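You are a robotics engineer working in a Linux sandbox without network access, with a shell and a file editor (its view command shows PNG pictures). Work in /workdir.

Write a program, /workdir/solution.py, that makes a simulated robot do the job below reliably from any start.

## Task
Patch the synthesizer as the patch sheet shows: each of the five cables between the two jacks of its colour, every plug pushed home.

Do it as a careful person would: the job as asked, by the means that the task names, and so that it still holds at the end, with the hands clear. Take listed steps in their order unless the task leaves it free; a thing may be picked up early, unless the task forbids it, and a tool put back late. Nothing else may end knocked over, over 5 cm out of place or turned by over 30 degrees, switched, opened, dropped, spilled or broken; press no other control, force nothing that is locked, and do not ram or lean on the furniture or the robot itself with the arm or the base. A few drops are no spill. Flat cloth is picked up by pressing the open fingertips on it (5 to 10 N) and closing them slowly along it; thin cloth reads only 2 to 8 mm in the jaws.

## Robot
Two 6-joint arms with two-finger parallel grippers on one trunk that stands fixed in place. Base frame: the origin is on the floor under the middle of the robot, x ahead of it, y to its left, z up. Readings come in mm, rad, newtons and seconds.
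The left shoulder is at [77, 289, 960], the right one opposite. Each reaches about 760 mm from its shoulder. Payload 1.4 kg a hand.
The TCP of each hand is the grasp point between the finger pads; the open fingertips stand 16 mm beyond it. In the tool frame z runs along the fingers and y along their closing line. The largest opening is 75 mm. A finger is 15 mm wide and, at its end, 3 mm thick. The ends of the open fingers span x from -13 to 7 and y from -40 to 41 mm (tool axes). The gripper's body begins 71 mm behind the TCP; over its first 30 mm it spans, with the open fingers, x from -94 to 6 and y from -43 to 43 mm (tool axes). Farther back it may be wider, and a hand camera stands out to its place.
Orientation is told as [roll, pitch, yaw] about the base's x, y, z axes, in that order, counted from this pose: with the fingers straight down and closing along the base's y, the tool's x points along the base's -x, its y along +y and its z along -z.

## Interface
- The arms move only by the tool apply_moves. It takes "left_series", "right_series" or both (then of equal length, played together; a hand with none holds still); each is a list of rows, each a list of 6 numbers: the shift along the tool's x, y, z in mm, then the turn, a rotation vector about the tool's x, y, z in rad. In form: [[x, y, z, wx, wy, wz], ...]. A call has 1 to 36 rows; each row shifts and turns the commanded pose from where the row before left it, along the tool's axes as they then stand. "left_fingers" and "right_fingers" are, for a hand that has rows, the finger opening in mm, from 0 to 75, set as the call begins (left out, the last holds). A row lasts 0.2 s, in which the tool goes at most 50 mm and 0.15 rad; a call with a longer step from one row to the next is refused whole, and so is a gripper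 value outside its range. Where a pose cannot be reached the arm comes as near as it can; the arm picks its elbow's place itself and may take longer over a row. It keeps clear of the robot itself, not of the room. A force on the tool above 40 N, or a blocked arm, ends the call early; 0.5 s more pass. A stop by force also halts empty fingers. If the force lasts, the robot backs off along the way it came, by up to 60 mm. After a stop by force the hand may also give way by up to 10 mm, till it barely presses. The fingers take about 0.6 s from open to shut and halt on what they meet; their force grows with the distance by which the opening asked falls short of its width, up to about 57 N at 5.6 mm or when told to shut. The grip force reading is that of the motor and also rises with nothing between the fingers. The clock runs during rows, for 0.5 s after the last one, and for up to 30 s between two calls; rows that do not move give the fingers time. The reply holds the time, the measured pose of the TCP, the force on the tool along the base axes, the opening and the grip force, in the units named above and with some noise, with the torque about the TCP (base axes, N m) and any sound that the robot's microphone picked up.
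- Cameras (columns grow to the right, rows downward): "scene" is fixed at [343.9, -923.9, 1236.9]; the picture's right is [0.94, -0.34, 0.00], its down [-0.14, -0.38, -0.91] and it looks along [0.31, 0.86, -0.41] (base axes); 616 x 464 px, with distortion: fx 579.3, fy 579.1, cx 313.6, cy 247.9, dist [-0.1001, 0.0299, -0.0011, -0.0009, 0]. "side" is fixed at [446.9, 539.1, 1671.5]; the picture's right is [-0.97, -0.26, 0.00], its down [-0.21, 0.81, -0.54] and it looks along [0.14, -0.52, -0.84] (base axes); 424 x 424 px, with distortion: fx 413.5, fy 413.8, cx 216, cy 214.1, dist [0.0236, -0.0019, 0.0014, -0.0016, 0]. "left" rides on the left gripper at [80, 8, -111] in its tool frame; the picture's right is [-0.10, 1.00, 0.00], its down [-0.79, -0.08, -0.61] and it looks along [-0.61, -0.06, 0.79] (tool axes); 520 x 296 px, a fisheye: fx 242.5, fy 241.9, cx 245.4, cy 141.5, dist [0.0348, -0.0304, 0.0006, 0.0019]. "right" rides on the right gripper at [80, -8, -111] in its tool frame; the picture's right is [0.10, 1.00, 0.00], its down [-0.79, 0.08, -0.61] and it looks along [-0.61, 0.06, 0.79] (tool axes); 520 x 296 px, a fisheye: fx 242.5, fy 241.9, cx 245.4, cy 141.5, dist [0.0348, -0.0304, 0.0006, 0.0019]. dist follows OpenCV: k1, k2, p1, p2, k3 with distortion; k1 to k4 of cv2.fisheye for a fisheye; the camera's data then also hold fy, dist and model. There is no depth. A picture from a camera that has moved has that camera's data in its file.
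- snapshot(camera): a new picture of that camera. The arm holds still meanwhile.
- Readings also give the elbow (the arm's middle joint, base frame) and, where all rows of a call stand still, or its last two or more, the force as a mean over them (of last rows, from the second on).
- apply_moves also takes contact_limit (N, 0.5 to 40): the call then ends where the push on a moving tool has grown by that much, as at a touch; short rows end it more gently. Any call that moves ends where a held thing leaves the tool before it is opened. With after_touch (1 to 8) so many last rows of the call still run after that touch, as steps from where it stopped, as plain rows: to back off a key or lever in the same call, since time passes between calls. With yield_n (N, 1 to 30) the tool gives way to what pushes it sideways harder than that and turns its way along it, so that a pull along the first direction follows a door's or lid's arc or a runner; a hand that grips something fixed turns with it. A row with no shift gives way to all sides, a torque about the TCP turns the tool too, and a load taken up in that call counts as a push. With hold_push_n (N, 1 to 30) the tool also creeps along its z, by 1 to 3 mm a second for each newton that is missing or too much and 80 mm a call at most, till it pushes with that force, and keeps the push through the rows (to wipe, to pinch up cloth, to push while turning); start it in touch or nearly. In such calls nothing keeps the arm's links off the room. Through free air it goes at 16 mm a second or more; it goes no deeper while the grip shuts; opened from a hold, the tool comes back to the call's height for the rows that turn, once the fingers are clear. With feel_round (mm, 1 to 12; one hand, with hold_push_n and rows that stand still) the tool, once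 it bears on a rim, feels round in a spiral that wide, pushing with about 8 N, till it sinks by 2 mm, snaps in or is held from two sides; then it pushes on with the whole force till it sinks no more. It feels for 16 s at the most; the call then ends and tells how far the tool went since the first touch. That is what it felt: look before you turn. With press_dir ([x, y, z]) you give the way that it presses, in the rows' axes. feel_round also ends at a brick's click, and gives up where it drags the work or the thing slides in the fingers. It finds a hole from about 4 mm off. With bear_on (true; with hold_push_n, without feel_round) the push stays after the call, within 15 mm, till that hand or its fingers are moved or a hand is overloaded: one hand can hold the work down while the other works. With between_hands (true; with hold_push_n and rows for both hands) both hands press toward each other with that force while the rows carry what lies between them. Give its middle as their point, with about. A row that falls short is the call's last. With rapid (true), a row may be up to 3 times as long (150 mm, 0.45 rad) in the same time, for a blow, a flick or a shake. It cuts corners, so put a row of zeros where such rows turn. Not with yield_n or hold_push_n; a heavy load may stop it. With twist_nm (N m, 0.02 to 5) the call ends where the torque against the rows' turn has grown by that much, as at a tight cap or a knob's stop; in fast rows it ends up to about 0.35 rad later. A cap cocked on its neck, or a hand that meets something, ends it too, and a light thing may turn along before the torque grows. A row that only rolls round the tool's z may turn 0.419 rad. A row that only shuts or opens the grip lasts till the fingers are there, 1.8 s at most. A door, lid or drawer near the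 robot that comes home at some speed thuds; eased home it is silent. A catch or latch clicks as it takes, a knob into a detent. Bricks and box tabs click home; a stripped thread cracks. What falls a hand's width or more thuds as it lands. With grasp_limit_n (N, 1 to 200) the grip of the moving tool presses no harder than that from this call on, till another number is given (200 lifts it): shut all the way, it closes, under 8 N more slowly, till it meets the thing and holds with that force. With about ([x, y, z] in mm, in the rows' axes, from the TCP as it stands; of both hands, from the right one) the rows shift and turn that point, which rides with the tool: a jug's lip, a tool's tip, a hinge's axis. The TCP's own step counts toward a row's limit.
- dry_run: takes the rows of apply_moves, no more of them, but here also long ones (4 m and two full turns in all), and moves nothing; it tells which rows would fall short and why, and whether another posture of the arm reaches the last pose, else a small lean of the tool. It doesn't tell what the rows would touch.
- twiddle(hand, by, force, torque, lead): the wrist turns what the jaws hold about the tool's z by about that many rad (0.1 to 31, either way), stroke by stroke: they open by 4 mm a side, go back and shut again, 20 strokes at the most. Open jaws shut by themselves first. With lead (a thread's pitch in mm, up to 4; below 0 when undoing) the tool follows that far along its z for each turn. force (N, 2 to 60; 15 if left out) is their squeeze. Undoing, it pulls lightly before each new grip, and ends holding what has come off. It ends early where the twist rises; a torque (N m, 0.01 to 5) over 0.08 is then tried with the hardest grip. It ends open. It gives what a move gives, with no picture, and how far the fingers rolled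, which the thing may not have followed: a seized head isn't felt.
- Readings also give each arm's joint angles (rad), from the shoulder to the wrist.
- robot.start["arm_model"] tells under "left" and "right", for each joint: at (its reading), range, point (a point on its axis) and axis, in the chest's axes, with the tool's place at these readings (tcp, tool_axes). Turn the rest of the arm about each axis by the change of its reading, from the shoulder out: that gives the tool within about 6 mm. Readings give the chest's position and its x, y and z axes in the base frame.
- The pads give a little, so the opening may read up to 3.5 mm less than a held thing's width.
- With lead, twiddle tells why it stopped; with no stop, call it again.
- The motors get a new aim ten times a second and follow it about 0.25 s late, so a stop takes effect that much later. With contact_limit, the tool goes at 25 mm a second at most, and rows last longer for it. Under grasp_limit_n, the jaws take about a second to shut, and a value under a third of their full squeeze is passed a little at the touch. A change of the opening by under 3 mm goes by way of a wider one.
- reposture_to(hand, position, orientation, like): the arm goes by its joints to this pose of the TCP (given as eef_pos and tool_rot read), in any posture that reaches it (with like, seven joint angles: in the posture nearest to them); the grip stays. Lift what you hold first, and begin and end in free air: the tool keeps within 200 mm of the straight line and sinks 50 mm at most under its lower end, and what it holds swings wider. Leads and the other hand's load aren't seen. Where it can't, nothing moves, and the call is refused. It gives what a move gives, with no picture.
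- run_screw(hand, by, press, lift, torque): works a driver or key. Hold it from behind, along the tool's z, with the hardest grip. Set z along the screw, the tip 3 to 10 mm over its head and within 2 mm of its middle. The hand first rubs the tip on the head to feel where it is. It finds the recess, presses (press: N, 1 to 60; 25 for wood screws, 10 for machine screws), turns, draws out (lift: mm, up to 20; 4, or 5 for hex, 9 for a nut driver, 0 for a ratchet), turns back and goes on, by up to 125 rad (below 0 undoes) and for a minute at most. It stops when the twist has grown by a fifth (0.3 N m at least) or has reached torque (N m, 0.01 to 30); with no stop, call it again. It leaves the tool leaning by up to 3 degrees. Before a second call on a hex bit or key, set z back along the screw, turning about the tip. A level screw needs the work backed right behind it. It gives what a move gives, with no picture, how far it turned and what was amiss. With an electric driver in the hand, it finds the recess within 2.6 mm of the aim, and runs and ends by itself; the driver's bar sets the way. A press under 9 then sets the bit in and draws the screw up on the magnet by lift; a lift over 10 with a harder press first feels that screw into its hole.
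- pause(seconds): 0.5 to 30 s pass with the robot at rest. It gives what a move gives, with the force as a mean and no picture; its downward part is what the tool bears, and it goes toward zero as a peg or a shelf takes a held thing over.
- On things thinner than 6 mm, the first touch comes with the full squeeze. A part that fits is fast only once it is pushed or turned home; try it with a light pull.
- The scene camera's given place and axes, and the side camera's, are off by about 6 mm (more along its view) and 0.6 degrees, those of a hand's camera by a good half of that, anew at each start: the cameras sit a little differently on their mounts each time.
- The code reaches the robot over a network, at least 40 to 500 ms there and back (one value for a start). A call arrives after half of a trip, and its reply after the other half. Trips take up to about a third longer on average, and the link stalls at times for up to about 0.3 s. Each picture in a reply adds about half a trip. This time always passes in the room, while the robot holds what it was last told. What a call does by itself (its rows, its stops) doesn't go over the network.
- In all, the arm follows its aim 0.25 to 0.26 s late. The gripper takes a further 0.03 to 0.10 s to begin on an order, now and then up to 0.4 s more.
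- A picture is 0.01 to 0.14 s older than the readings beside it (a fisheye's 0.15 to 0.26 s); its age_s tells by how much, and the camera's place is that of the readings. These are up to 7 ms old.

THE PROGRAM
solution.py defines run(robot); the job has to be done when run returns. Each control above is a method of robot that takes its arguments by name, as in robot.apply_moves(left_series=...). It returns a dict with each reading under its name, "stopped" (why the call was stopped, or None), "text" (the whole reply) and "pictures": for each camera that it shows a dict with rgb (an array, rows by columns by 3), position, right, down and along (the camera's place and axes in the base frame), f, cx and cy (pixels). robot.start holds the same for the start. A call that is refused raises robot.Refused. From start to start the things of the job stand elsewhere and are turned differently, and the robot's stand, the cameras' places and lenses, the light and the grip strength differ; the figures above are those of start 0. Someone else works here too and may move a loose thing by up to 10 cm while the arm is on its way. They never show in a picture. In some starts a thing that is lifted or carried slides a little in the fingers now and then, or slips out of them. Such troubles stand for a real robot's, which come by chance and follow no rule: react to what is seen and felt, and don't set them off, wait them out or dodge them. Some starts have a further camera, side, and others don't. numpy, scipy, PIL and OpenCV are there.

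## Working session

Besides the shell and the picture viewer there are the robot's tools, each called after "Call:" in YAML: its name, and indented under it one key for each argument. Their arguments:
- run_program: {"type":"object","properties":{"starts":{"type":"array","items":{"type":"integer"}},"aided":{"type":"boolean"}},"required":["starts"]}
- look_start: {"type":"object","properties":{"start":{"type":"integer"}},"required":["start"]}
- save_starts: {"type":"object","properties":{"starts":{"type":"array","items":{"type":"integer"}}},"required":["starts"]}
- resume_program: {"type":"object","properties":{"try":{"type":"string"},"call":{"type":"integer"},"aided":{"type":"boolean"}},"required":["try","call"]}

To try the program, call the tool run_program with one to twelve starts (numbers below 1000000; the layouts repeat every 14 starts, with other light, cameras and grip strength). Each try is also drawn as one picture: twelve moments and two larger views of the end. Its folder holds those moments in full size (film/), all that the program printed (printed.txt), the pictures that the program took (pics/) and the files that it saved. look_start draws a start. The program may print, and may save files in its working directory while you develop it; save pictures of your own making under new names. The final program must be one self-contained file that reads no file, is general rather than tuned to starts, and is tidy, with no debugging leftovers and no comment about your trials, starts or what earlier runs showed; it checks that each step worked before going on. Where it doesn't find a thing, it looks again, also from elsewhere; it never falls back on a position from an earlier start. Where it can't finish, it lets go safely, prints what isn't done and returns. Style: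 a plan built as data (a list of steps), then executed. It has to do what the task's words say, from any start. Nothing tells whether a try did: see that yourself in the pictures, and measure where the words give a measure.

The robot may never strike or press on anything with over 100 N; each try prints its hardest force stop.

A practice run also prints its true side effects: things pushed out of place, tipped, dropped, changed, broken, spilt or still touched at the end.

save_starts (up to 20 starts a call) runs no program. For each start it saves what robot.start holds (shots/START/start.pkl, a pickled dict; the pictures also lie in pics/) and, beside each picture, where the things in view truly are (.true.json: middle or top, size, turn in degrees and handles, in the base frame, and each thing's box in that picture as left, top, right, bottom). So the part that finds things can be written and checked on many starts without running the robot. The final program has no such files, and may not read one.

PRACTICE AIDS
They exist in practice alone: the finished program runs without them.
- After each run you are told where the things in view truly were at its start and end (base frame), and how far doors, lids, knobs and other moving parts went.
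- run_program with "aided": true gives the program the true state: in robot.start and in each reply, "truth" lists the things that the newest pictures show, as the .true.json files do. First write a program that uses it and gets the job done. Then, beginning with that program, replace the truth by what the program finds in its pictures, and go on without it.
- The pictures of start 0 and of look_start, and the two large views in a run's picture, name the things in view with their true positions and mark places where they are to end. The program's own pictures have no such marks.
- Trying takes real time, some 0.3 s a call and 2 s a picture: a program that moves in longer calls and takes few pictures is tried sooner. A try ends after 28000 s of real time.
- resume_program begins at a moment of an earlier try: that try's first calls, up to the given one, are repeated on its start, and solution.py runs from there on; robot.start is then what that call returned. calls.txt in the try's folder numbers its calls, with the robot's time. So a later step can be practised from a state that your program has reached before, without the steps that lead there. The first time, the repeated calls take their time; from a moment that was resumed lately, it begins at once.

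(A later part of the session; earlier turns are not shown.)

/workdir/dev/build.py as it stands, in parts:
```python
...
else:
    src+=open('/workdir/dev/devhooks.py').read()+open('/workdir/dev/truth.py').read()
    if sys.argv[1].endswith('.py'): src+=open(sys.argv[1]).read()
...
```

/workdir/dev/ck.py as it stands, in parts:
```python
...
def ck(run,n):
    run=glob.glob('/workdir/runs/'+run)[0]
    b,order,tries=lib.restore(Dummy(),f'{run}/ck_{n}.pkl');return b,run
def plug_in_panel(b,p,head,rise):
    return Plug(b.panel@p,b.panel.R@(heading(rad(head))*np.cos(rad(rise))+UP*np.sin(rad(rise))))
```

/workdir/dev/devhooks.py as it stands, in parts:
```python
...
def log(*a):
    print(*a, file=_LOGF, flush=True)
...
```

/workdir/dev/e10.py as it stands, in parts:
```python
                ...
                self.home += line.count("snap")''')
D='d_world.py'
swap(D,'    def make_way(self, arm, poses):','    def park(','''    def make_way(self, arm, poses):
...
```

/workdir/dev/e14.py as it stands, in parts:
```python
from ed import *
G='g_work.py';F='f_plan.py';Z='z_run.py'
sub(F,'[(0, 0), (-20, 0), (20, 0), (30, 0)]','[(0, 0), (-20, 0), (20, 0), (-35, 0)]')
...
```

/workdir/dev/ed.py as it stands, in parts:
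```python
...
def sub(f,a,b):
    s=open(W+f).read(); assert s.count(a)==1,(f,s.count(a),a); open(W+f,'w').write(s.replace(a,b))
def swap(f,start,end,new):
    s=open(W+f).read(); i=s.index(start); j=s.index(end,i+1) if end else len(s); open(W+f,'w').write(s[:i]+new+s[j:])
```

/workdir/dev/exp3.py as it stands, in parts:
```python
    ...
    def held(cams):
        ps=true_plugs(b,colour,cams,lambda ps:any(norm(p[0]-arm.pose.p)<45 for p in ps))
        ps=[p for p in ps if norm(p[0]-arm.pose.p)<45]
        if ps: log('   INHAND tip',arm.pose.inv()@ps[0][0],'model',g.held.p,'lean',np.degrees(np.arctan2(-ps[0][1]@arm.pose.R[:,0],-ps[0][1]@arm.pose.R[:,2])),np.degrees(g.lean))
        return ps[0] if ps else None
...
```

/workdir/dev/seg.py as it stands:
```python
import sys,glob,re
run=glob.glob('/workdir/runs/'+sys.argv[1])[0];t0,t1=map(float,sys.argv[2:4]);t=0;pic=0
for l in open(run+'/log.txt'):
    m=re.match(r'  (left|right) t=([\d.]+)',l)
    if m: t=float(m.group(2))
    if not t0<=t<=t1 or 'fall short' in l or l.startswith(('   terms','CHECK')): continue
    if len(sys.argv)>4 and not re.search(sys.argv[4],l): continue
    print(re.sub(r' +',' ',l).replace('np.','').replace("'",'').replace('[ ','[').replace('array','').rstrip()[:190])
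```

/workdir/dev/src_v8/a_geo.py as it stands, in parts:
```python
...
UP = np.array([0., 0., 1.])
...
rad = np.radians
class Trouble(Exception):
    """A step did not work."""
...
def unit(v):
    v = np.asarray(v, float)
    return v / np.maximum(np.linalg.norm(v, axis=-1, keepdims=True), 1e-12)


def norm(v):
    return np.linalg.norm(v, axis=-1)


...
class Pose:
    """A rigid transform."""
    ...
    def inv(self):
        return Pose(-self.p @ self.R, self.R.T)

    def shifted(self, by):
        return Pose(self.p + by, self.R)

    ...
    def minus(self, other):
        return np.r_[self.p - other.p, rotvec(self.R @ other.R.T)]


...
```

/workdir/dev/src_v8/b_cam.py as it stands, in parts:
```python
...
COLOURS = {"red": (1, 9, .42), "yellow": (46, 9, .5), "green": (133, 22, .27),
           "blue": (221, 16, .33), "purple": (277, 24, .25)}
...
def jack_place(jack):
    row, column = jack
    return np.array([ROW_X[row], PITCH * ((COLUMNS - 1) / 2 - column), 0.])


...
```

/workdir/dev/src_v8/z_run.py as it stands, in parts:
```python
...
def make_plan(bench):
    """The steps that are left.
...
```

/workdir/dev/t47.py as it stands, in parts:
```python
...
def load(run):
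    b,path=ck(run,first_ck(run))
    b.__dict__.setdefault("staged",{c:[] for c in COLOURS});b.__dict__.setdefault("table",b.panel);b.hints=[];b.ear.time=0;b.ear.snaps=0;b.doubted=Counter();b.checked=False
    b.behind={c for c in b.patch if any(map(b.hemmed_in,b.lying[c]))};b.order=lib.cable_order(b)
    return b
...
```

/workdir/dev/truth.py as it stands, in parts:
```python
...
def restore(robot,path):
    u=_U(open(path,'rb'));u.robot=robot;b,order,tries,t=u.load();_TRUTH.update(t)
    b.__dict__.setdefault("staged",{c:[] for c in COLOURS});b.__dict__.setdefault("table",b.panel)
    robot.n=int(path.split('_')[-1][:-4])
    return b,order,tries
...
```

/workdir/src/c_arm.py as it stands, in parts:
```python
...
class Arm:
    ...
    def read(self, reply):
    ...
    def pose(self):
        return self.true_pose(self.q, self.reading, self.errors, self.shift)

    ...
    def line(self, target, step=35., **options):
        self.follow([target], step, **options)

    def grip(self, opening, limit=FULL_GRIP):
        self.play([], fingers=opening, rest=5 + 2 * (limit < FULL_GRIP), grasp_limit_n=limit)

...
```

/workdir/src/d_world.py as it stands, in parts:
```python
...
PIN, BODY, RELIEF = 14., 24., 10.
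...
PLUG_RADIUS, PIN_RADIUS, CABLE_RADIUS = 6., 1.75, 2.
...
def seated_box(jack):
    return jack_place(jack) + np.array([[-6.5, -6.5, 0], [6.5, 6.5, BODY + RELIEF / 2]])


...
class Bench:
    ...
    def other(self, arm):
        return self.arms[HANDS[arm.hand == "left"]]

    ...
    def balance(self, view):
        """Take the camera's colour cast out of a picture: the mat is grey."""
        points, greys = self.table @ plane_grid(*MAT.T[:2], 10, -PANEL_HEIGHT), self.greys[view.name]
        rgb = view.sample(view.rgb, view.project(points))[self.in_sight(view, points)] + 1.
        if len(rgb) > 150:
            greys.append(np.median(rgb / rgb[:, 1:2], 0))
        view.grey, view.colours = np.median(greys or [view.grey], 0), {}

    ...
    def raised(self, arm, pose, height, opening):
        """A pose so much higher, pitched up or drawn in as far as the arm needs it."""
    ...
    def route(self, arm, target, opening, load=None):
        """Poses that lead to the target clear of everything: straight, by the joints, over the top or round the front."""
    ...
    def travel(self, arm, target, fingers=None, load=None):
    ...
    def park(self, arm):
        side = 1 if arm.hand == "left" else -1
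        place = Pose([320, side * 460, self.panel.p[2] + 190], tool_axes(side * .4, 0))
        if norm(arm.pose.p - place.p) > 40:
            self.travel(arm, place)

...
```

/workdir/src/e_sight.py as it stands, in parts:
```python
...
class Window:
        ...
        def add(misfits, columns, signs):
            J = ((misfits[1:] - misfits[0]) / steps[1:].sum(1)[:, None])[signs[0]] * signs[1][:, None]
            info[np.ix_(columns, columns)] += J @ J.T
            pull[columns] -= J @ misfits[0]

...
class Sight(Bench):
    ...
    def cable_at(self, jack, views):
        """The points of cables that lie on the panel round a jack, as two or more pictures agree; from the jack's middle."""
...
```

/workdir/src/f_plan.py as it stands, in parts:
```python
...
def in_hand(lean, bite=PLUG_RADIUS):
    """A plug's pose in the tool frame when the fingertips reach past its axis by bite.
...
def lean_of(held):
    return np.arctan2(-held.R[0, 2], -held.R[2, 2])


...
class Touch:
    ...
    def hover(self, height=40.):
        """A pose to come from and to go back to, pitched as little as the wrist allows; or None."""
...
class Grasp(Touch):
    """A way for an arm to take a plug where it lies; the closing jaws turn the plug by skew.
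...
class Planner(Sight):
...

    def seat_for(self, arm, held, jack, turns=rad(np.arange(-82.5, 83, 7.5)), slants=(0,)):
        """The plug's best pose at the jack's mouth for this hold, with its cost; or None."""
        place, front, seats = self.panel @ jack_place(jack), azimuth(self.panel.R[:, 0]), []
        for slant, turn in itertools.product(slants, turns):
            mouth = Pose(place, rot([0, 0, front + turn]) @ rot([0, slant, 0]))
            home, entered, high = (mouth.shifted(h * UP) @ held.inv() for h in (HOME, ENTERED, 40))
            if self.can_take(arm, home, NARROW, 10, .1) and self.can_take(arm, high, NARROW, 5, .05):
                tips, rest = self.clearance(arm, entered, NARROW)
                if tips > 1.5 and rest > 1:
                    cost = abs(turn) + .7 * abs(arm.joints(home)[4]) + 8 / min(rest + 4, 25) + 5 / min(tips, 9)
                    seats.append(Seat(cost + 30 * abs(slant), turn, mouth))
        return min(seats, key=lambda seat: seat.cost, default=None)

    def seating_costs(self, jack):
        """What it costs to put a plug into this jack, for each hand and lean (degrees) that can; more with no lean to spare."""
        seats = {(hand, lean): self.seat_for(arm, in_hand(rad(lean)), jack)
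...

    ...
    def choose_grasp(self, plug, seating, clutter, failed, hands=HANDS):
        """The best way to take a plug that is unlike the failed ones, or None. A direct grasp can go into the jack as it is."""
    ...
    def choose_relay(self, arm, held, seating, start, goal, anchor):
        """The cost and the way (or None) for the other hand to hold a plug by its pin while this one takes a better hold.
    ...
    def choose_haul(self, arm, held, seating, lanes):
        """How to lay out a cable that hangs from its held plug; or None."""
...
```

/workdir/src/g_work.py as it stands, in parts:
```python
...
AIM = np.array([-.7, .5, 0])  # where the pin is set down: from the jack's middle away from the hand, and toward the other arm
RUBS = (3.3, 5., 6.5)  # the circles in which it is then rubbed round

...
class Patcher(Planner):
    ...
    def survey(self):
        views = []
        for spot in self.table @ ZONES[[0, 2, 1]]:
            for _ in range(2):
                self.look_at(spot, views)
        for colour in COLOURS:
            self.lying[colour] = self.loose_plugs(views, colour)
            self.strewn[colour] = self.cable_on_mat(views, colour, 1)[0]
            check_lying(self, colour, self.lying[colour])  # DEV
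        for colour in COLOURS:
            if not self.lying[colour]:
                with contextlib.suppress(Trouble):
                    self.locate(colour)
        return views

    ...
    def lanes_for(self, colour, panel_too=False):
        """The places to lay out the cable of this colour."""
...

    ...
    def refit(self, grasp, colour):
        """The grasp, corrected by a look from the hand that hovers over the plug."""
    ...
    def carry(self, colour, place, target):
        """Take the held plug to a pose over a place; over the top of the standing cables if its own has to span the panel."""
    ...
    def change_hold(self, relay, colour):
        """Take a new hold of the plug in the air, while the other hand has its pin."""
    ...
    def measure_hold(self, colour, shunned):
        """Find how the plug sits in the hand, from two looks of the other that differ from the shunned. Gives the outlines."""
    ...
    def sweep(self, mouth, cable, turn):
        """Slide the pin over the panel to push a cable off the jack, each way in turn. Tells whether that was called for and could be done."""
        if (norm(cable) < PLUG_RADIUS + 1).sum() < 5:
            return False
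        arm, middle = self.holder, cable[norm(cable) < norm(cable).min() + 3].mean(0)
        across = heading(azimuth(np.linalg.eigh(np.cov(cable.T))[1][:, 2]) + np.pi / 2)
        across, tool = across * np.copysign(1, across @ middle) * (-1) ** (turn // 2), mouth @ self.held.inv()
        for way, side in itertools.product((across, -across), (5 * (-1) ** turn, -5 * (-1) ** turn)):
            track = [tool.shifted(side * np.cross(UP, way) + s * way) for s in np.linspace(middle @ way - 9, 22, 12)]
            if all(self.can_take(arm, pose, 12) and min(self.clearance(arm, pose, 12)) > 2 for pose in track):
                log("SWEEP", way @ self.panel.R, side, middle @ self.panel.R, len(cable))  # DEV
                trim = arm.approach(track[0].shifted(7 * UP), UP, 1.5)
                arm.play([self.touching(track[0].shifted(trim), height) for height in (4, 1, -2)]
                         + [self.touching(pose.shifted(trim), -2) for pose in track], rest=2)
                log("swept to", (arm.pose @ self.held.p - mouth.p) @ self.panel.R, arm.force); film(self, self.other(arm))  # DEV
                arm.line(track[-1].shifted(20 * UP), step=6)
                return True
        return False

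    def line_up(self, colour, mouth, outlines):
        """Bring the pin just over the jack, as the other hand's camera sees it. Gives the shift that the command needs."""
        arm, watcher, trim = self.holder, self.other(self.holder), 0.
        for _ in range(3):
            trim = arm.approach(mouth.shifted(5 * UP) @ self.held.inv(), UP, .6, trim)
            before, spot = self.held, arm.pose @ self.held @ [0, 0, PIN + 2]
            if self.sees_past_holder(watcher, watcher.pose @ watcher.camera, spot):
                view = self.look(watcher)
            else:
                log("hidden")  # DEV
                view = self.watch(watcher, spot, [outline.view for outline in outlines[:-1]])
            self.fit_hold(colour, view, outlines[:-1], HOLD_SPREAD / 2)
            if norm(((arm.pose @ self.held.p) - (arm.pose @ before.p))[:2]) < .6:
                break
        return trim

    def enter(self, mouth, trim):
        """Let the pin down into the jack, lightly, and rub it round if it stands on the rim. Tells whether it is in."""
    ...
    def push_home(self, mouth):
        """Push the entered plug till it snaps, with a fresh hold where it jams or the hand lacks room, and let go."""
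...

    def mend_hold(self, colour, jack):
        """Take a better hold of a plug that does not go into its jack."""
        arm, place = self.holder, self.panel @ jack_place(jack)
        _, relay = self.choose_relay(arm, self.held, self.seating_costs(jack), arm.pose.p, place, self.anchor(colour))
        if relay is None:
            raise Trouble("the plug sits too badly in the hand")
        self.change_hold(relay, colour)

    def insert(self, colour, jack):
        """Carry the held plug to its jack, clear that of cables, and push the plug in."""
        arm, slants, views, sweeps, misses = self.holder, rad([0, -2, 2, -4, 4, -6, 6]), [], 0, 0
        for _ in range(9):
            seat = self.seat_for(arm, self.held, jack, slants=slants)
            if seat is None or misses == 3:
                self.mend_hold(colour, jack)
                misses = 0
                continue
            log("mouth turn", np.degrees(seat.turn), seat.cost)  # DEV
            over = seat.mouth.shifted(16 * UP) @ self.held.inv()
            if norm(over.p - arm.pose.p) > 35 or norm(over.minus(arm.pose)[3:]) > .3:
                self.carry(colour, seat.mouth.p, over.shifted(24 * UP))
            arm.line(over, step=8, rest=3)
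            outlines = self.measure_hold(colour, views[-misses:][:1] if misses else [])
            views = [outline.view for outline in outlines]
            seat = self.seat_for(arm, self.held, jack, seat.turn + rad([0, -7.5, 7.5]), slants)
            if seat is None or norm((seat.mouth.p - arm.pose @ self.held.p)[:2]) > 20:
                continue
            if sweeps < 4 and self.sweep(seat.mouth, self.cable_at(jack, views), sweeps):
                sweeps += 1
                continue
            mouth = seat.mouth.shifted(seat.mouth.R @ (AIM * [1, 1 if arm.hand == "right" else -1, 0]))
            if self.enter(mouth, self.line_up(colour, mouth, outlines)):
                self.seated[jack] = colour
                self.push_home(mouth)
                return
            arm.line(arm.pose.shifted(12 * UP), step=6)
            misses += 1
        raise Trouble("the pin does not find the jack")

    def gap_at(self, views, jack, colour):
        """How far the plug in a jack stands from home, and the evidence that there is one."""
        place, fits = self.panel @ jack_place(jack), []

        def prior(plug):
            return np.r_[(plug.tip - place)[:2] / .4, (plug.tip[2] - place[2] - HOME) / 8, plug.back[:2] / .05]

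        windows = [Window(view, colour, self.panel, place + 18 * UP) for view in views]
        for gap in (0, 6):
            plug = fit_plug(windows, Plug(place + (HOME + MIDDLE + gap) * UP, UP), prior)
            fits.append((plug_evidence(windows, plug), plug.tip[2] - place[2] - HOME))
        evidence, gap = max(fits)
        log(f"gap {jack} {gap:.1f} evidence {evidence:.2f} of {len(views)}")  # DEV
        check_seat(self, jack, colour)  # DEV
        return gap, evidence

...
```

```bash
cd /workdir; python dev/seg.py 026_start1030 0 2600 '=====|TROUBLE|enter tip|regrip|^gap|heard|mouth|^hold|^push|^relay|^grasp' | cut -c1-170 | awk '/OUT jack 5/{c++} c>=1' | head -70; for r in runs/026_*; do grep "^mouth turn\|^=====\|^TROUBLE\|heard: snap" $r/log.txt | awk -v r=$r '/^mouth/{if($NF>2.2){printf "%s %s %.0f %.1f -> ", r, s, $3,$4; f=1}} /^=====/{s=$3" "$6" "$8} /^TROUBLE|snap/{if(f){print; f=0}}'; done
```

```text
========= a green plug into OUT jack 5
grasp left lean 70 roll 0 skew 0 bite 6.0 direct True cost 1.8 room 28.2 open 28.0 deeper 0.0 clutter 0/256
grasp left lean 70 roll 0 skew -12 bite 6.0 direct True cost 2.6 room 9.1 open 30.0 deeper 0.0 clutter 0/242
mouth turn 7.499999999999999 1.0084808395469822
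hold [29.7 1.1 18.7] was [29.3 0. 20.4] lean 73.9 side -0.6 [True_] from [64.7 -234.1 117.4]
hold [29.8 1. 18.9] was [29.7 1.1 18.7] lean 73.2 side 0.2 [True_, True_] from [-101.8 -259.3 114.6]
hold [29.2 0.3 18.9] was [29.8 1. 18.9] lean 73.4 side 0.0 [True_, True_] from [-101.5 -259.6 114.8]
hold [29.6 1.6 18.7] was [29.2 0.3 18.9] lean 73.5 side -0.3 [True_, True_] from [-101.4 -259.6 114.9]
hold [29.5 1.4 18.9] was [29.6 1.6 18.7] lean 73.2 side -0.0 [True_, True_] from [-101.4 -259.6 114.9]
enter tip [-0.8 -0.1 -8.8] [1. -0.7 1.4]
push 5 tip [-1.5 -0.4 -11.5] [0.6 -0.2 3.5] 0
regrip [0.6 0.4 0.3]
push 5 tip [-1.9 -0.9 -10.9] [0.3 -0.9 3.1] 0
push 8 tip [-3.4 -1.9 -14.2] [-0.4 1.4 6.6] 0
 TEXT [heard: snap]
push 11 tip [-5. -1.6 -17.6] [3.9 -1.4 7.8] 1
========= a blue plug into IN jack 5
grasp right lean 65 roll 0 skew 0 bite 6.0 direct True cost 2.1 room 20.7 open 28.0 deeper 0.1 clutter 0/210
grasp right lean 60 roll 0 skew 12 bite 6.0 direct True cost 3.2 room 11.0 open 30.0 deeper 0.2 clutter 1/185
mouth turn 14.999999999999998 1.8965934634842434
hold [33.3 0.7 25.9] was [28.3 0. 23.2] lean 69.6 side 0.5 [True_] from [-173.6 104.8 128.2]
hold [33.7 -1.1 26.8] was [33.3 0.7 25.9] lean 69.9 side 0.9 [True_, True_] from [-322.4 -26.2 164.1]
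hold [33.7 -0.9 26.8] was [33.7 -1.1 26.8] lean 69.7 side 0.3 [True_, True_] from [-322.2 -27.3 163.8]
enter tip [0.1 1.1 -7.5] [-1. -1.7 1.9]
push 5 tip [-0.4 1.4 -9.1] [-0.2 -2.2 4.6] 0
regrip [0.9 0.3 1.7]
push 5 tip [1.7 1.3 -7.7] [-0.5 -1.7 4.3] 0
push 8 tip [1.5 1. -10. ] [0.1 -1.6 6.6] 0
 TEXT [heard: snap]
push 11 tip [1. 1. -14.] [-0.3 1.2 7.3] 1
========= a blue plug into OUT jack 4
grasp right lean 65 roll 45 skew -12 bite 6.0 direct True cost 4.2 room 17.0 open 30.0 deeper 4.2 clutter 2/269
mouth turn 22.5 2.189722051951046
hold [30.1 0.9 21.5] was [28.3 0. 20.5] lean 79.3 side 0.2 [True_] from [-114.2 182.8 125.7]
hold [30.3 -0.2 21.3] was [30.1 0.9 21.5] lean 81.5 side -0.5 [True_, True_] from [-246.9 41.7 125.6]
hold [32.1 0. 21.2] was [30.3 -0.2 21.3] lean 82.1 side 0.0 [True_, True_] from [-238.3 50.3 126.6]
enter tip [0.8 -6.7 -0.5] [-1.5 -4. 14.6]
enter tip [1.7 -5.4 -0.6] [-2.6 -4.7 14.8]
enter tip [1.4 -5.9 -0.7] [-3.1 -5.1 14.4]
enter tip [2. -6. -0.1] [-2.3 -4.7 14.9]
mouth turn 29.999999999999996 3.241327602013265
hold [30.2 -0.5 23.3] was [32.1 0. 21.2] lean 78.7 side 0.2 [True_] from [-92.5 197.7 125.2]
hold [29.9 -0.7 23.5] was [30.2 -0.5 23.3] lean 77.7 side -0.0 [True_, True_] from [-184.7 138.9 125.3]
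hold [28.1 -0.1 23.9] was [29.9 -0.7 23.5] lean 76.5 side 0.0 [True_, True_] from [-184.7 138.8 125. ]
hold [30.2 -0.6 22.8] was [28.1 -0.1 23.9] lean 79.8 side 0.1 [True_, True_] from [-184.8 138.9 125.3]
hold [28.4 0.9 23.6] was [30.2 -0.6 22.8] lean 78.6 side -0.0 [True_, True_] from [-185.2 138.5 125.5]
enter tip [2.1 -0.2 -0.9] [-1.7 -2.3 8.2]
enter tip [2.1 -0.4 -1. ] [-0.5 1.3 8.8]
enter tip [2.4 -0.8 -0.8] [0.1 0.3 9.3]
enter tip [2.7 -1.4 -0.8] [-0.3 1.3 8.6]
mouth turn 29.999999999999996 3.1522472381071056
hold [35.3 0.2 22.7] was [28.4 0.9 23.6] lean 78.8 side 0.1 [True_] from [-218.1 32.3 124.4]
hold [36.3 -0.1 18.9] was [35.3 0.2 22.7] lean 89.1 side 0.2 [True_, True_] from [-190.1 137. 123.1]
hold [36.3 1. 17.2] was [36.3 -0.1 18.9] lean 94.4 side -0.0 [True_, True_] from [-189.9 137.6 123.5]
hold [35.8 0.2 14.7] was [36.3 1. 17.2] lean 99.4 side 0.1 [True_, True_] from [-189.8 137.1 123.7]
TROUBLE the right arm cannot reach its way
 TEXT [heard: thud, stopped in row 10 (right hand): the held thing left the tool; the commanded pose is now the measured one]
========= a blue plug into OUT jack 4
grasp right lean 70 roll 10 skew -36 bite 4.5 direct True cost 8.5 room 23.2 open 34.0 deeper 0.0 clutter 12/150
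mouth turn 29.999999999999996 2.455573622485539
hold [39.6 0.8 18.2] was [29. 0. 22.9] lean 85.0 side 0.1 [True_] from [-112.9 175.7 123.3]
hold [40. -1.1 18.1] was [39.6 0.8 18.2] lean 86.0 side 0.9 [True_, True_] from [-232.8 19.9 121.7]
hold [40.7 0.7 18.4] was [40. -1.1 18.1] lean 85.4 side -0.0 [True_, True_] from [-232.8 19.6 121.8]
hold [38. 1.4 18.3] was [40.7 0.7 18.4] lean 84.6 side -0.1 [True_, True_] from [-232.8 19.5 121.8]
hold [38.6 0.6 18. ] was [38. 1.4 18.3] lean 85.6 side 0.2 [True_, True_] from [-232.7 19.2 121.9]
enter tip [1.3 1. -1.9] [-1.8 -2.5 8.8]
enter tip [1.9 0.6 -1.6] [-1.6 -1.5 7.6]
enter tip [1.6 1.6 -1.3] [0.6 0. 8.5]
enter tip [2.4 1.5 -1.1] [1.4 2.4 6.3]
mouth turn 22.5 4.160003831473315
runs/026_start1012 purple IN 6 -30 2.7 -> TROUBLE the right arm cannot reach its way 
runs/026_start1016 blue OUT 4 -22 3.5 ->    TEXT ['heard: snap']
runs/026_start1016 purple OUT 3 30 2.3 -> runs/026_start1016 purple OUT 3 30 3.5 -> runs/026_start1016 purple OUT 3 22 3.5 -> runs/026_start1016 purple OUT 3 30 2.4 -> runs/026_start1016 purple OUT 3 30 2.5 -> runs/026_start1016 purple OUT 3 30 4.4 -> TROUBLE the pin does not find the jack 
runs/026_start1016 red IN 3 38 2.4 ->    TEXT ['heard: snap']
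runs/026_start1017 purple IN 6 -30 2.4 ->    TEXT ['heard: snap']
runs/026_start1019 purple IN 6 53 5.2 ->    TEXT ['heard: snap']
runs/026_start1030 blue OUT 4 30 3.2 -> runs/026_start1030 blue OUT 4 30 3.2 -> TROUBLE the right arm cannot reach its way 
runs/026_start1030 blue OUT 4 30 2.5 -> runs/026_start1030 blue OUT 4 22 4.2 -> TROUBLE the plug has slipped 
runs/026_start1030 blue OUT 4 -30 4.7 ->    TEXT ['heard: snap']
```

```bash
cd /workdir/dev; cat > _e.py <<'E'
from ed import *
g='g_work.py'
sub(g,'''        for _ in range(2):
            if arm.opening < opening - 3:
                with contextlib.suppress(Trouble):
                    arm.grip(opening)
''','''        opening = min(max(opening, arm.opening + 6), 75)
        try:
            arm.grip(opening)
        except Trouble:
            arm.grip(opening)
''')
swap(g,'    def mend_hold','    def gap_at','''    def mend_hold(self, colour, jack):
        """Take a better hold of a plug that does not go into its jack. Tells whether there was one."""
        arm, place = self.holder, self.panel @ jack_place(jack)
        _, relay = self.choose_relay(arm, self.held, self.seating_costs(jack), arm.pose.p, place, self.anchor(colour))
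        if relay:
            self.change_hold(relay, colour)
        return bool(relay)

    def drape_anew(self, colour, over, turn):
        """Lift the held plug high and bring it down from before or behind this pose, so that its cable falls differently."""
        arm, anchor = self.holder, self.anchor(colour)
        middle = over.p if anchor is None else (over.p + anchor) / 2
        self.park(self.other(arm))
        log("DRAPE", turn)  # DEV
        for place, height in ((middle, 250), (over.p + 90 * (-1) ** turn * self.panel.R[:, 0], 110)):
            with contextlib.suppress(Trouble):
                self.travel(arm, self.raised(arm, Pose([*place[:2], over.p[2]], over.R), height, 12), load=self.held.p)

    def insert(self, colour, jack):
        """Carry the held plug to its jack, clear that of cables, and push the plug in."""
        arm, views, shunned, sweeps, misses, mends = self.holder, [], [], 0, 0, 0

        def too_flat(seat):
            return mends < 2 and lean_of(self.held) > rad(77) and (seat.cost > 2.6 or misses)

        for _ in range(12):
            seat = self.seat_for(arm, self.held, jack, slants=SLANTS, shunned=shunned)
            if seat is None or misses == 3 or too_flat(seat):
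                if self.mend_hold(colour, jack):
                    misses, mends = 0, mends + 1
                    continue
                if seat is None or misses == 3:
                    raise Trouble("the plug sits too badly in the hand")
                mends = 2
            log("mouth turn", np.degrees(seat.turn), seat.cost)  # DEV
            over = seat.mouth.shifted(16 * UP) @ self.held.inv()
            if norm(over.p - arm.pose.p) > 35 or norm(over.minus(arm.pose)[3:]) > .3:
                self.carry(colour, seat.mouth.p, over.shifted(24 * UP))
            arm.line(over, step=8, rest=3)
            outlines = self.measure_hold(colour, views[-misses:][:1] if misses else [])
            views = [outline.view for outline in outlines]
            seat = self.seat_for(arm, self.held, jack, seat.turn + rad([0, -7.5, 7.5]), SLANTS)
            if seat is None or too_flat(seat) or norm((seat.mouth.p - arm.pose @ self.held.p)[:2]) > 20:
                continue
            cable = self.cable_at(jack, views)
            if sweeps < 6 and (norm(cable) < PLUG_RADIUS + 1).sum() > 4:
                sweeps += 1
                if sweeps % 3 == 2 or not self.sweep(seat.mouth, cable, sweeps // 2):
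                    shunned.append(seat.turn)
                    self.drape_anew(colour, over, len(shunned) + self.setbacks[colour])
                continue
            mouth = seat.mouth.shifted(seat.mouth.R @ (AIM * [1, 1 if arm.hand == "right" else -1, 0]))
            trim = self.line_up(colour, mouth, outlines)
            if too_flat(seat) or trim is None:
                arm.line(arm.pose.shifted(12 * UP), step=6)
            elif self.enter(mouth, trim):
                self.seated[jack] = colour
                self.push_home(mouth)
                return
            else:
                arm.line(arm.pose.shifted(12 * UP), step=6)
                misses += 1
        raise Trouble("the pin does not find the jack")

''')
sub(g,'''            if too_flat(seat) or trim is None:
                arm.line(arm.pose.shifted(12 * UP), step=6)
            elif self.enter(mouth, trim):
                self.seated[jack] = colour
                self.push_home(mouth)
                return
            else:
                arm.line(arm.pose.shifted(12 * UP), step=6)
                misses += 1
''','''            if trim is not None and self.enter(mouth, trim):
                self.seated[jack] = colour
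                self.push_home(mouth)
                return
            arm.line(arm.pose.shifted(12 * UP), step=6)
            misses += 1
''')
sub(g,'''        """Bring the pin just over the jack, as the other hand's camera sees it. Gives the shift that the command needs."""
        arm, watcher, trim = self.holder, self.other(self.holder), 0.
''','''        """Bring the pin just over the jack, as the other hand's camera sees it.

        Gives the shift that the command needs, or None if the plug turns in the fingers meanwhile.
        """
        arm, watcher, trim, lean = self.holder, self.other(self.holder), 0., lean_of(self.held)
''')
sub(g,'''            if norm(((arm.pose @ self.held.p) - (arm.pose @ before.p))[:2]) < .6:
''','''            if abs(lean_of(self.held) - lean) > rad(7):
                return None
            if norm(((arm.pose @ self.held.p) - (arm.pose @ before.p))[:2]) < .6:
''')
sub(g,'''each way in turn. Tells whether that was called for and could be done."""
        if (norm(cable) < PLUG_RADIUS + 1).sum() < 5:
            return False
''','''each way in turn. Tells whether there was room."""
''')
sub(g,'''RUBS = (''','''SLANTS = rad([0, -2, 2, -4, 4, -6, 6])  # how far from upright a plug may be put in
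RUBS = (''')
sub('f_plan.py','''slants=(0,)):
        """The plug's best pose at the jack's mouth for this hold, with its cost; or None."""''','''slants=(0,), shunned=()):
        """The plug's best pose at the jack's mouth for this hold, if possible not with a shunned turn; or None."""''')
sub('f_plan.py','''        return min(seats, key=lambda seat: seat.cost, default=None)''','''        return min(seats, key=lambda seat: seat.cost + sum(abs(seat.turn - turn) < .3 for turn in shunned), default=None)''')
s=open('truth.py').read()
s=s.replace('b.__dict__.setdefault("table",b.panel)','b.__dict__.setdefault("table",b.panel);b.__dict__.setdefault("failed",{c:[] for c in COLOURS});b.__dict__.setdefault("suspects",set())')
open('truth.py','w').write(s)
E
python _e.py; python build.py dev; cat lib.py | head -20; cat > _t.py <<'E'
from ck import *
import time
old=lib.seated_box
for run in ('026_start1030','026_start1034','026_start1019','026_start1008'):
    seen=set()
    for n in sorted(int(f.split('_')[-1][:-4]) for f in glob.glob('/workdir/runs/'+run+'/ck_*')):
        b,r=ck(run,n)
        plan=[s for s in lib.make_plan(b) if s.jack and s.action==b.plug_in]
        if not plan or len(b.seated)<2 or plan[0].jack in seen or plan[0].jack in b.seated: continue
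        seen.add(plan[0].jack);out=[]
        for top in (29,35):
            lib.seated_box=lambda jack:lib.jack_place(jack)+np.array([[-6.5,-6.5,0],[6.5,6.5,top]])
            s=b.seating_costs(plan[0].jack)
            out.append(' '.join(f'{h[0]}{l}:{c:.1f}' for (h,l),c in s.items()))
        if out[0]!=out[1]: print(run,plan[0].jack,'\n   ',out[0],'\n   ',out[1])
E
time python _t.py
```

```text
import glob,pickle,time,sys,json
for _f in sorted(glob.glob('/workdir/src/[a-y]_*.py')): exec(compile(open(_f).read(),_f,'exec'))
from mont import mont
np.set_printoptions(precision=2,suppress=True,linewidth=170)
def toolpose(s,h): return Pose(s[h+'_eef_pos'],Rotation.from_euler('xyz',s[h+'_tool_rot']).as_matrix()@DOWN_POSE)Traceback (most recent call last):
  File "/workdir/dev/_t.py", line 8, in <module>
    plan=[s for s in lib.make_plan(b) if s.jack and s.action==b.plug_in]
                     ^^^^^^^^^^^^^
AttributeError: module 'lib' has no attribute 'make_plan'

real	0m0.632s
user	0m0.737s
sys	0m0.065s
```

```bash
cd /workdir/dev; sed -i 's/^from ck import \*/from ck import *\nexec(open("\/workdir\/src\/z_run.py").read(),lib.__dict__)/' _t.py; time python _t.py
```

```text
026_start1030 ('OUT', 3) 
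    l45:1.5 l50:1.4 l55:1.2 l60:1.1 l65:1.4 l70:1.6 l75:2.7 l80:7.3 r45:2.3 r50:2.2 r55:2.1 r60:2.1 r65:2.4 r70:2.8 r75:4.1 r80:8.2 
    l45:1.5 l50:1.4 l55:1.3 l60:1.2 l65:1.5 l70:1.7 l75:2.7 l80:7.3 r45:2.3 r50:2.2 r55:2.2 r60:2.2 r65:2.6 r70:3.1 r75:4.3 r80:8.2
026_start1030 ('OUT', 4) 
    l45:1.5 l50:1.3 l55:1.2 l60:1.1 l65:1.7 l70:2.4 l75:4.3 l80:8.7 r45:2.1 r50:1.9 r55:1.9 r60:2.1 r65:2.5 r70:2.7 r75:3.8 r80:8.4 
    l45:1.5 l50:1.4 l55:1.5 l60:1.7 l65:2.3 l70:2.7 l75:4.3 l80:8.7 r45:2.1 r50:2.1 r55:2.4 r60:2.3 r65:2.5 r70:2.7 r75:3.8 r80:8.4
026_start1034 ('IN', 5) 
    l55:2.6 l60:2.7 l65:3.7 l70:5.7 l75:7.0 l80:9.5 r45:1.7 r50:1.6 r55:1.5 r60:1.3 r65:1.5 r70:1.7 r75:2.0 r80:4.7 
    l55:3.0 l60:3.8 l65:5.4 l70:6.0 l75:7.2 l80:9.5 r45:1.7 r50:1.6 r55:1.5 r60:1.3 r65:1.5 r70:1.7 r75:2.0 r80:4.7
026_start1034 ('OUT', 2) 
    l45:2.3 l50:2.2 l55:2.1 l60:1.9 l65:2.1 l70:2.4 l75:3.5 l80:7.6 r45:1.5 r50:1.4 r55:1.2 r60:1.1 r65:1.3 r70:1.5 r75:2.6 r80:7.9 
    l45:2.3 l50:2.2 l55:2.1 l60:1.9 l65:2.1 l70:2.4 l75:3.5 l80:7.6 r45:1.5 r50:1.4 r55:1.3 r60:1.1 r65:1.3 r70:1.5 r75:2.6 r80:7.9
026_start1034 ('OUT', 1) 
    l45:2.1 l50:2.0 l55:1.9 l60:2.0 l65:2.4 l70:2.8 l75:4.1 l80:8.3 r45:1.5 r50:1.3 r55:1.1 r60:1.0 r65:1.3 r70:1.5 r75:2.9 r80:7.5 
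    l45:2.1 l50:2.0 l55:2.0 l60:2.2 l65:2.6 l70:3.1 l75:4.3 l80:8.3 r45:1.5 r50:1.3 r55:1.2 r60:1.1 r65:1.3 r70:1.5 r75:2.9 r80:7.5
026_start1019 ('OUT', 3) 
    l50:1.9 l55:1.7 l60:1.5 l65:1.7 l70:1.9 l75:2.9 l80:7.0 r45:1.5 r50:1.4 r55:1.2 r60:1.1 r65:1.4 r70:1.6 r75:2.6 r80:6.7 
    l50:1.9 l55:1.7 l60:1.5 l65:1.7 l70:1.9 l75:2.9 l80:7.0 r45:1.5 r50:1.4 r55:1.3 r60:1.2 r65:1.4 r70:1.6 r75:2.6 r80:6.7
026_start1019 ('IN', 5) 
    l60:1.8 l65:1.9 l70:2.1 l75:2.2 l80:4.9 r45:1.4 r50:1.2 r55:1.1 r60:0.9 r65:1.1 r70:1.3 r75:2.8 r80:7.2 
    l60:2.0 l65:1.9 l70:2.1 l75:2.2 l80:4.9 r45:1.4 r50:1.2 r55:1.1 r60:0.9 r65:1.1 r70:1.3 r75:2.8 r80:7.2
026_start1019 ('OUT', 2) 
    l45:1.9 l50:1.7 l55:1.5 l60:1.4 l65:1.7 l70:1.9 l75:2.9 l80:6.9 r45:1.6 r50:1.4 r55:1.3 r60:1.2 r65:1.4 r70:1.7 r75:2.7 r80:6.6 
    l45:1.9 l50:1.7 l55:1.6 l60:1.5 l65:1.7 l70:1.9 l75:2.9 l80:6.9 r45:1.6 r50:1.5 r55:1.4 r60:1.3 r65:1.5 r70:1.7 r75:2.7 r80:6.6
026_start1019 ('OUT', 1) 
    l45:1.8 l50:1.6 l55:1.5 l60:1.4 l65:1.7 l70:2.0 l75:3.0 l80:6.9 r45:1.6 r50:1.5 r55:1.3 r60:1.2 r65:1.4 r70:1.6 r75:2.6 r80:6.6 
    l45:1.8 l50:1.7 l55:1.6 l60:1.5 l65:1.8 l70:2.0 l75:3.0 l80:6.9 r45:1.6 r50:1.5 r55:1.4 r60:1.2 r65:1.4 r70:1.6 r75:2.6 r80:6.6
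026_start1008 ('OUT', 3) 
    l45:1.7 l50:1.6 l55:1.5 l60:1.4 l65:1.6 l70:1.8 l75:2.8 l80:6.8 r45:1.7 r50:1.6 r55:1.5 r60:1.4 r65:1.6 r70:1.9 r75:2.9 r80:6.8 
    l45:1.7 l50:1.6 l55:1.5 l60:1.4 l65:1.6 l70:1.8 l75:2.8 l80:6.8 r45:1.7 r50:1.6 r55:1.5 r60:1.4 r65:1.7 r70:1.9 r75:2.9 r80:6.8
026_start1008 ('OUT', 2) 
    l45:1.7 l50:1.6 l55:1.4 l60:1.3 l65:1.5 l70:1.7 l75:2.7 l80:6.8 r45:1.8 r50:1.6 r55:1.5 r60:1.4 r65:1.7 r70:1.9 r75:3.0 r80:6.9 
    l45:1.7 l50:1.6 l55:1.5 l60:1.3 l65:1.5 l70:1.7 l75:2.7 l80:6.8 r45:1.8 r50:1.7 r55:1.6 r60:1.5 r65:1.8 r70:2.0 r75:3.0 r80:6.9
026_start1008 ('OUT', 1) 
    l45:1.7 l50:1.5 l55:1.4 l60:1.3 l65:1.5 l70:1.8 l75:2.8 l80:6.7 r45:1.8 r50:1.7 r55:1.5 r60:1.4 r65:1.7 r70:1.9 r75:2.9 r80:6.9 
    l45:1.7 l50:1.5 l55:1.5 l60:1.4 l65:1.6 l70:1.8 l75:2.8 l80:6.7 r45:1.8 r50:1.7 r55:1.6 r60:1.5 r65:1.7 r70:1.9 r75:2.9 r80:6.9
real	0m19.075s
user	0m18.976s
sys	0m0.237s
```

```bash
cd /workdir/dev; python - <<'E'
from ed import *
sub('d_world.py','BODY + RELIEF / 2]])','BODY + RELIEF + 1]])')
E
python seg.py 026_start1009 640 780 'CHECK|=====|LYING|^grasp|TROUBLE' | cut -c1-200; python seg.py 026_start1020 1400 1700 'CHECK|=====|LYING|^grasp|TROUBLE' | cut -c1-200 | head -12
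cat > _t.py <<'E'
from ck import *
import time
exec(open("/workdir/src/z_run.py").read(),lib.__dict__)
b,r=ck('026_start1012',600)
v=load(r,101);b.balance(v)
arm=b.arms['left'];b.picture=lambda name:v
plug=plug_in_panel(b,[-84.7,49.1,-25.4],-37,59)
g=Grasp(b,arm,plug,rad(60),rad(75),rad(-36),-2);g.opening=34
print(unit(plug.middle-v.pose.p),g.height)
b.refit(g,'yellow')
failed=[]
for i in range(4):
    t=time.time();g=b.choose_grasp(plug,b.seating_costs(('IN',0)),np.zeros((0,3)),failed);failed.append(g);print(time.time()-t)
E
python _t.py
```

```text
========= a purple plug into OUT jack 3
LYING purple [[-101.9 -362. -54.5] head 85 rise 0 ev 1.6] TRUE []
grasp right lean 70 roll 0 skew 0 bite 6.0 direct True cost 2.0 room 19.3 open 28.0 deeper 0.0 clutter 0/36
TROUBLE the right arm was stopped: out of reach
========= a purple plug into OUT jack 3
LYING purple [[-102.4 -367.8 -54.5] head 90 rise -0 ev 1.6] TRUE []
grasp right lean 70 roll 0 skew 0 bite 6.0 direct True cost 2.0 room 19.2 open 28.0 deeper 0.0 clutter 0/30
TROUBLE the right arm was stopped: out of reach
========= a red plug into IN jack 3
LYING red [[31.1 186.4 -45.3] head -19 rise 0 ev 1.6] TRUE []
grasp right lean -120 roll 15 skew -36 bite 4.0 direct False cost 22.6 room 0.1 open 26.0 deeper -2.0 clutter 1/62
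TROUBLE the right arm finds no free way
========= a red plug into IN jack 3
LYING red [[30.8 187.4 -45.3] head -20 rise 0 ev 1.8] TRUE []
grasp right lean -120 roll 10 skew -36 bite 4.7 direct False cost 19.5 room 0.8 open 26.0 deeper 0.0 clutter 1/48
TROUBLE the right arm finds no free way
========= a red plug into IN jack 3
LYING red [[30.7 187.3 -45.3] head -20 rise 0 ev 1.8] TRUE []
grasp right lean -120 roll 15 skew -36 bite 4.1 direct False cost 19.6 room 1.6 open 26.0 deeper 0.0 clutter 1/49
TROUBLE the right arm finds no free way
[ 1.   0.1 -0.3] 20.929669917826136
   refit by [-1.1 -1.6 -2. ] turn -1 evidence 0.98 [1. 1. 0. 1.]
   grasp left lean 60 roll 75 skew -36 bite 6.0 direct True cost 7.8 room 3.9 open 34.0 deeper -2.0 clutter 0/0
6.45492696762085
   grasp right lean 60 roll 75 skew -36 bite 6.0 direct True cost 10.9 room 3.9 open 34.0 deeper -2.0 clutter 0/0
6.721453666687012
   grasp left lean 60 roll 75 skew -36 bite 6.0 direct True cost 15.8 room 3.9 open 34.0 deeper -2.0 clutter 0/0
7.98841667175293
   grasp right lean 60 roll 75 skew -36 bite 6.0 direct True cost 18.9 room 3.9 open 34.0 deeper -2.0 clutter 0/0
8.113568544387817
```

```bash
cd /workdir/dev; for r in 026_start1009 026_start1020; do grep -A1 CHECKPOINT ../runs/$r/log.txt | grep -v "^--" | paste - - | cut -c1-80 | sed -n 7,14p; done; cat > _t.py <<'E'
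from ck import *
import time
exec(open("/workdir/src/z_run.py").read(),lib.__dict__)
def case(run,k,colour,jack,p,head,rise):
    n=sorted(int(f.split('_')[-1][:-4]) for f in glob.glob('/workdir/runs/'+run+'/ck_*'))[k]
    b,r=ck(run,n);print(run,n,b.seated)
    plug=plug_in_panel(b,p,head,rise);failed=[];seating=b.seating_costs(jack)
    for i in range(3):
        t=time.time();g=b.choose_grasp(plug,seating,np.zeros((0,3)),failed);print(time.time()-t)
        if not g: print('none');break
        failed.append(g)
        print('route',b.route(g.arm,g.hover(),g.opening) is not None)
    own=next(j for j in b.seated if b.seated[j]==colour)
    b.seated.pop(own);s=b.seating_costs(own);hand,lean=min(s,key=s.get);b.seated[own]=colour
    t=time.time();print(hand,lean,b.choose_haul(b.arms[hand],in_hand(rad(lean)),seating,b.lanes_for(colour)) is not None,time.time()-t)
case('026_start1009',9,'purple',('OUT',2),[-101.9,-362,-54.5],85,0)
case('026_start1020',13,'red',('IN',2),[31,186.4,-45.3],-19,0)
E
python _t.py
```

```text
CHECKPOINT 289 6	========= a purple plug into IN jack 6
CHECKPOINT 342 7	========= a purple plug into OUT jack 3
CHECKPOINT 364 8	========= a purple plug into OUT jack 3
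CHECKPOINT 383 9	========= a purple plug into OUT jack 3
CHECKPOINT 402 10	========= a purple plug into OUT jack 3
CHECKPOINT 421 11	========= a purple plug into OUT jack 3
CHECKPOINT 440 12	========= a yellow plug into OUT jack 1
CHECKPOINT 502 13	========= a yellow plug into IN jack 1
CHECKPOINT 332 6	========= a purple plug into IN jack 6
CHECKPOINT 399 7	========= a purple plug into OUT jack 3
CHECKPOINT 484 8	========= a yellow plug into OUT jack 1
CHECKPOINT 535 9	========= a yellow plug into IN jack 1
CHECKPOINT 588 10	========= a yellow plug into IN jack 1
CHECKPOINT 604 11	========= a red plug into OUT jack 2
CHECKPOINT 707 12	========= a red plug into IN jack 3
CHECKPOINT 718 13	========= a red plug into IN jack 3
026_start1009 383 {('OUT', 4): 'green', ('IN', 4): 'blue', ('OUT', 3): 'blue', ('IN', 3): 'green', ('IN', 5): 'purple'}
   grasp right lean 70 roll -15 skew 12 bite 3.8 direct True cost 4.7 room 20.8 open 30.0 deeper 0.0 clutter 0/0
0.9651737213134766
route True
   grasp right lean 70 roll -15 skew 12 bite 3.8 direct True cost 9.7 room 20.8 open 30.0 deeper 0.0 clutter 0/0
1.6372287273406982
route True
   grasp right lean 65 roll -20 skew -12 bite 3.1 direct False cost 15.6 room 8.4 open 30.0 deeper 0.0 clutter 0/0
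2.0455832481384277
route True
       cheapest 4.9
   haul right at [   6.7 -294.5  -40.9] heading -120 rise 20 roll 0 lean 60 room 47 other [  67.3 -329.5] cost 4.9
right 60 True 0.3983650207519531
026_start1020 726 {('OUT', 4): 'green', ('IN', 4): 'blue', ('OUT', 3): 'blue', ('IN', 3): 'green', ('IN', 5): 'purple', ('OUT', 2): 'purple', ('OUT', 0): 'yellow', ('IN', 0): 'yellow', ('OUT', 1): 'red'}
   grasp right lean -120 roll 15 skew -36 bite 4.0 direct False cost 22.4 room 0.2 open 26.0 deeper -2.0 clutter 0/0
12.614940166473389
route False
   grasp right lean -120 roll 15 skew -36 bite 4.0 direct False cost 27.4 room 0.2 open 26.0 deeper -2.0 clutter 0/0
14.346295356750488
route False
   grasp right lean -120 roll 15 skew -36 bite 4.0 direct False cost 36.4 room 0.2 open 26.0 deeper -2.0 clutter 0/0
15.940289974212646
route False
       cheapest 5.6
   haul right at [-27.7 311.3 -40.9] heading -45 rise 20 roll 0 lean 60 room 28 other [ 21.7 360.7] cost 5.6
right 60 True 10.626872301101685
```

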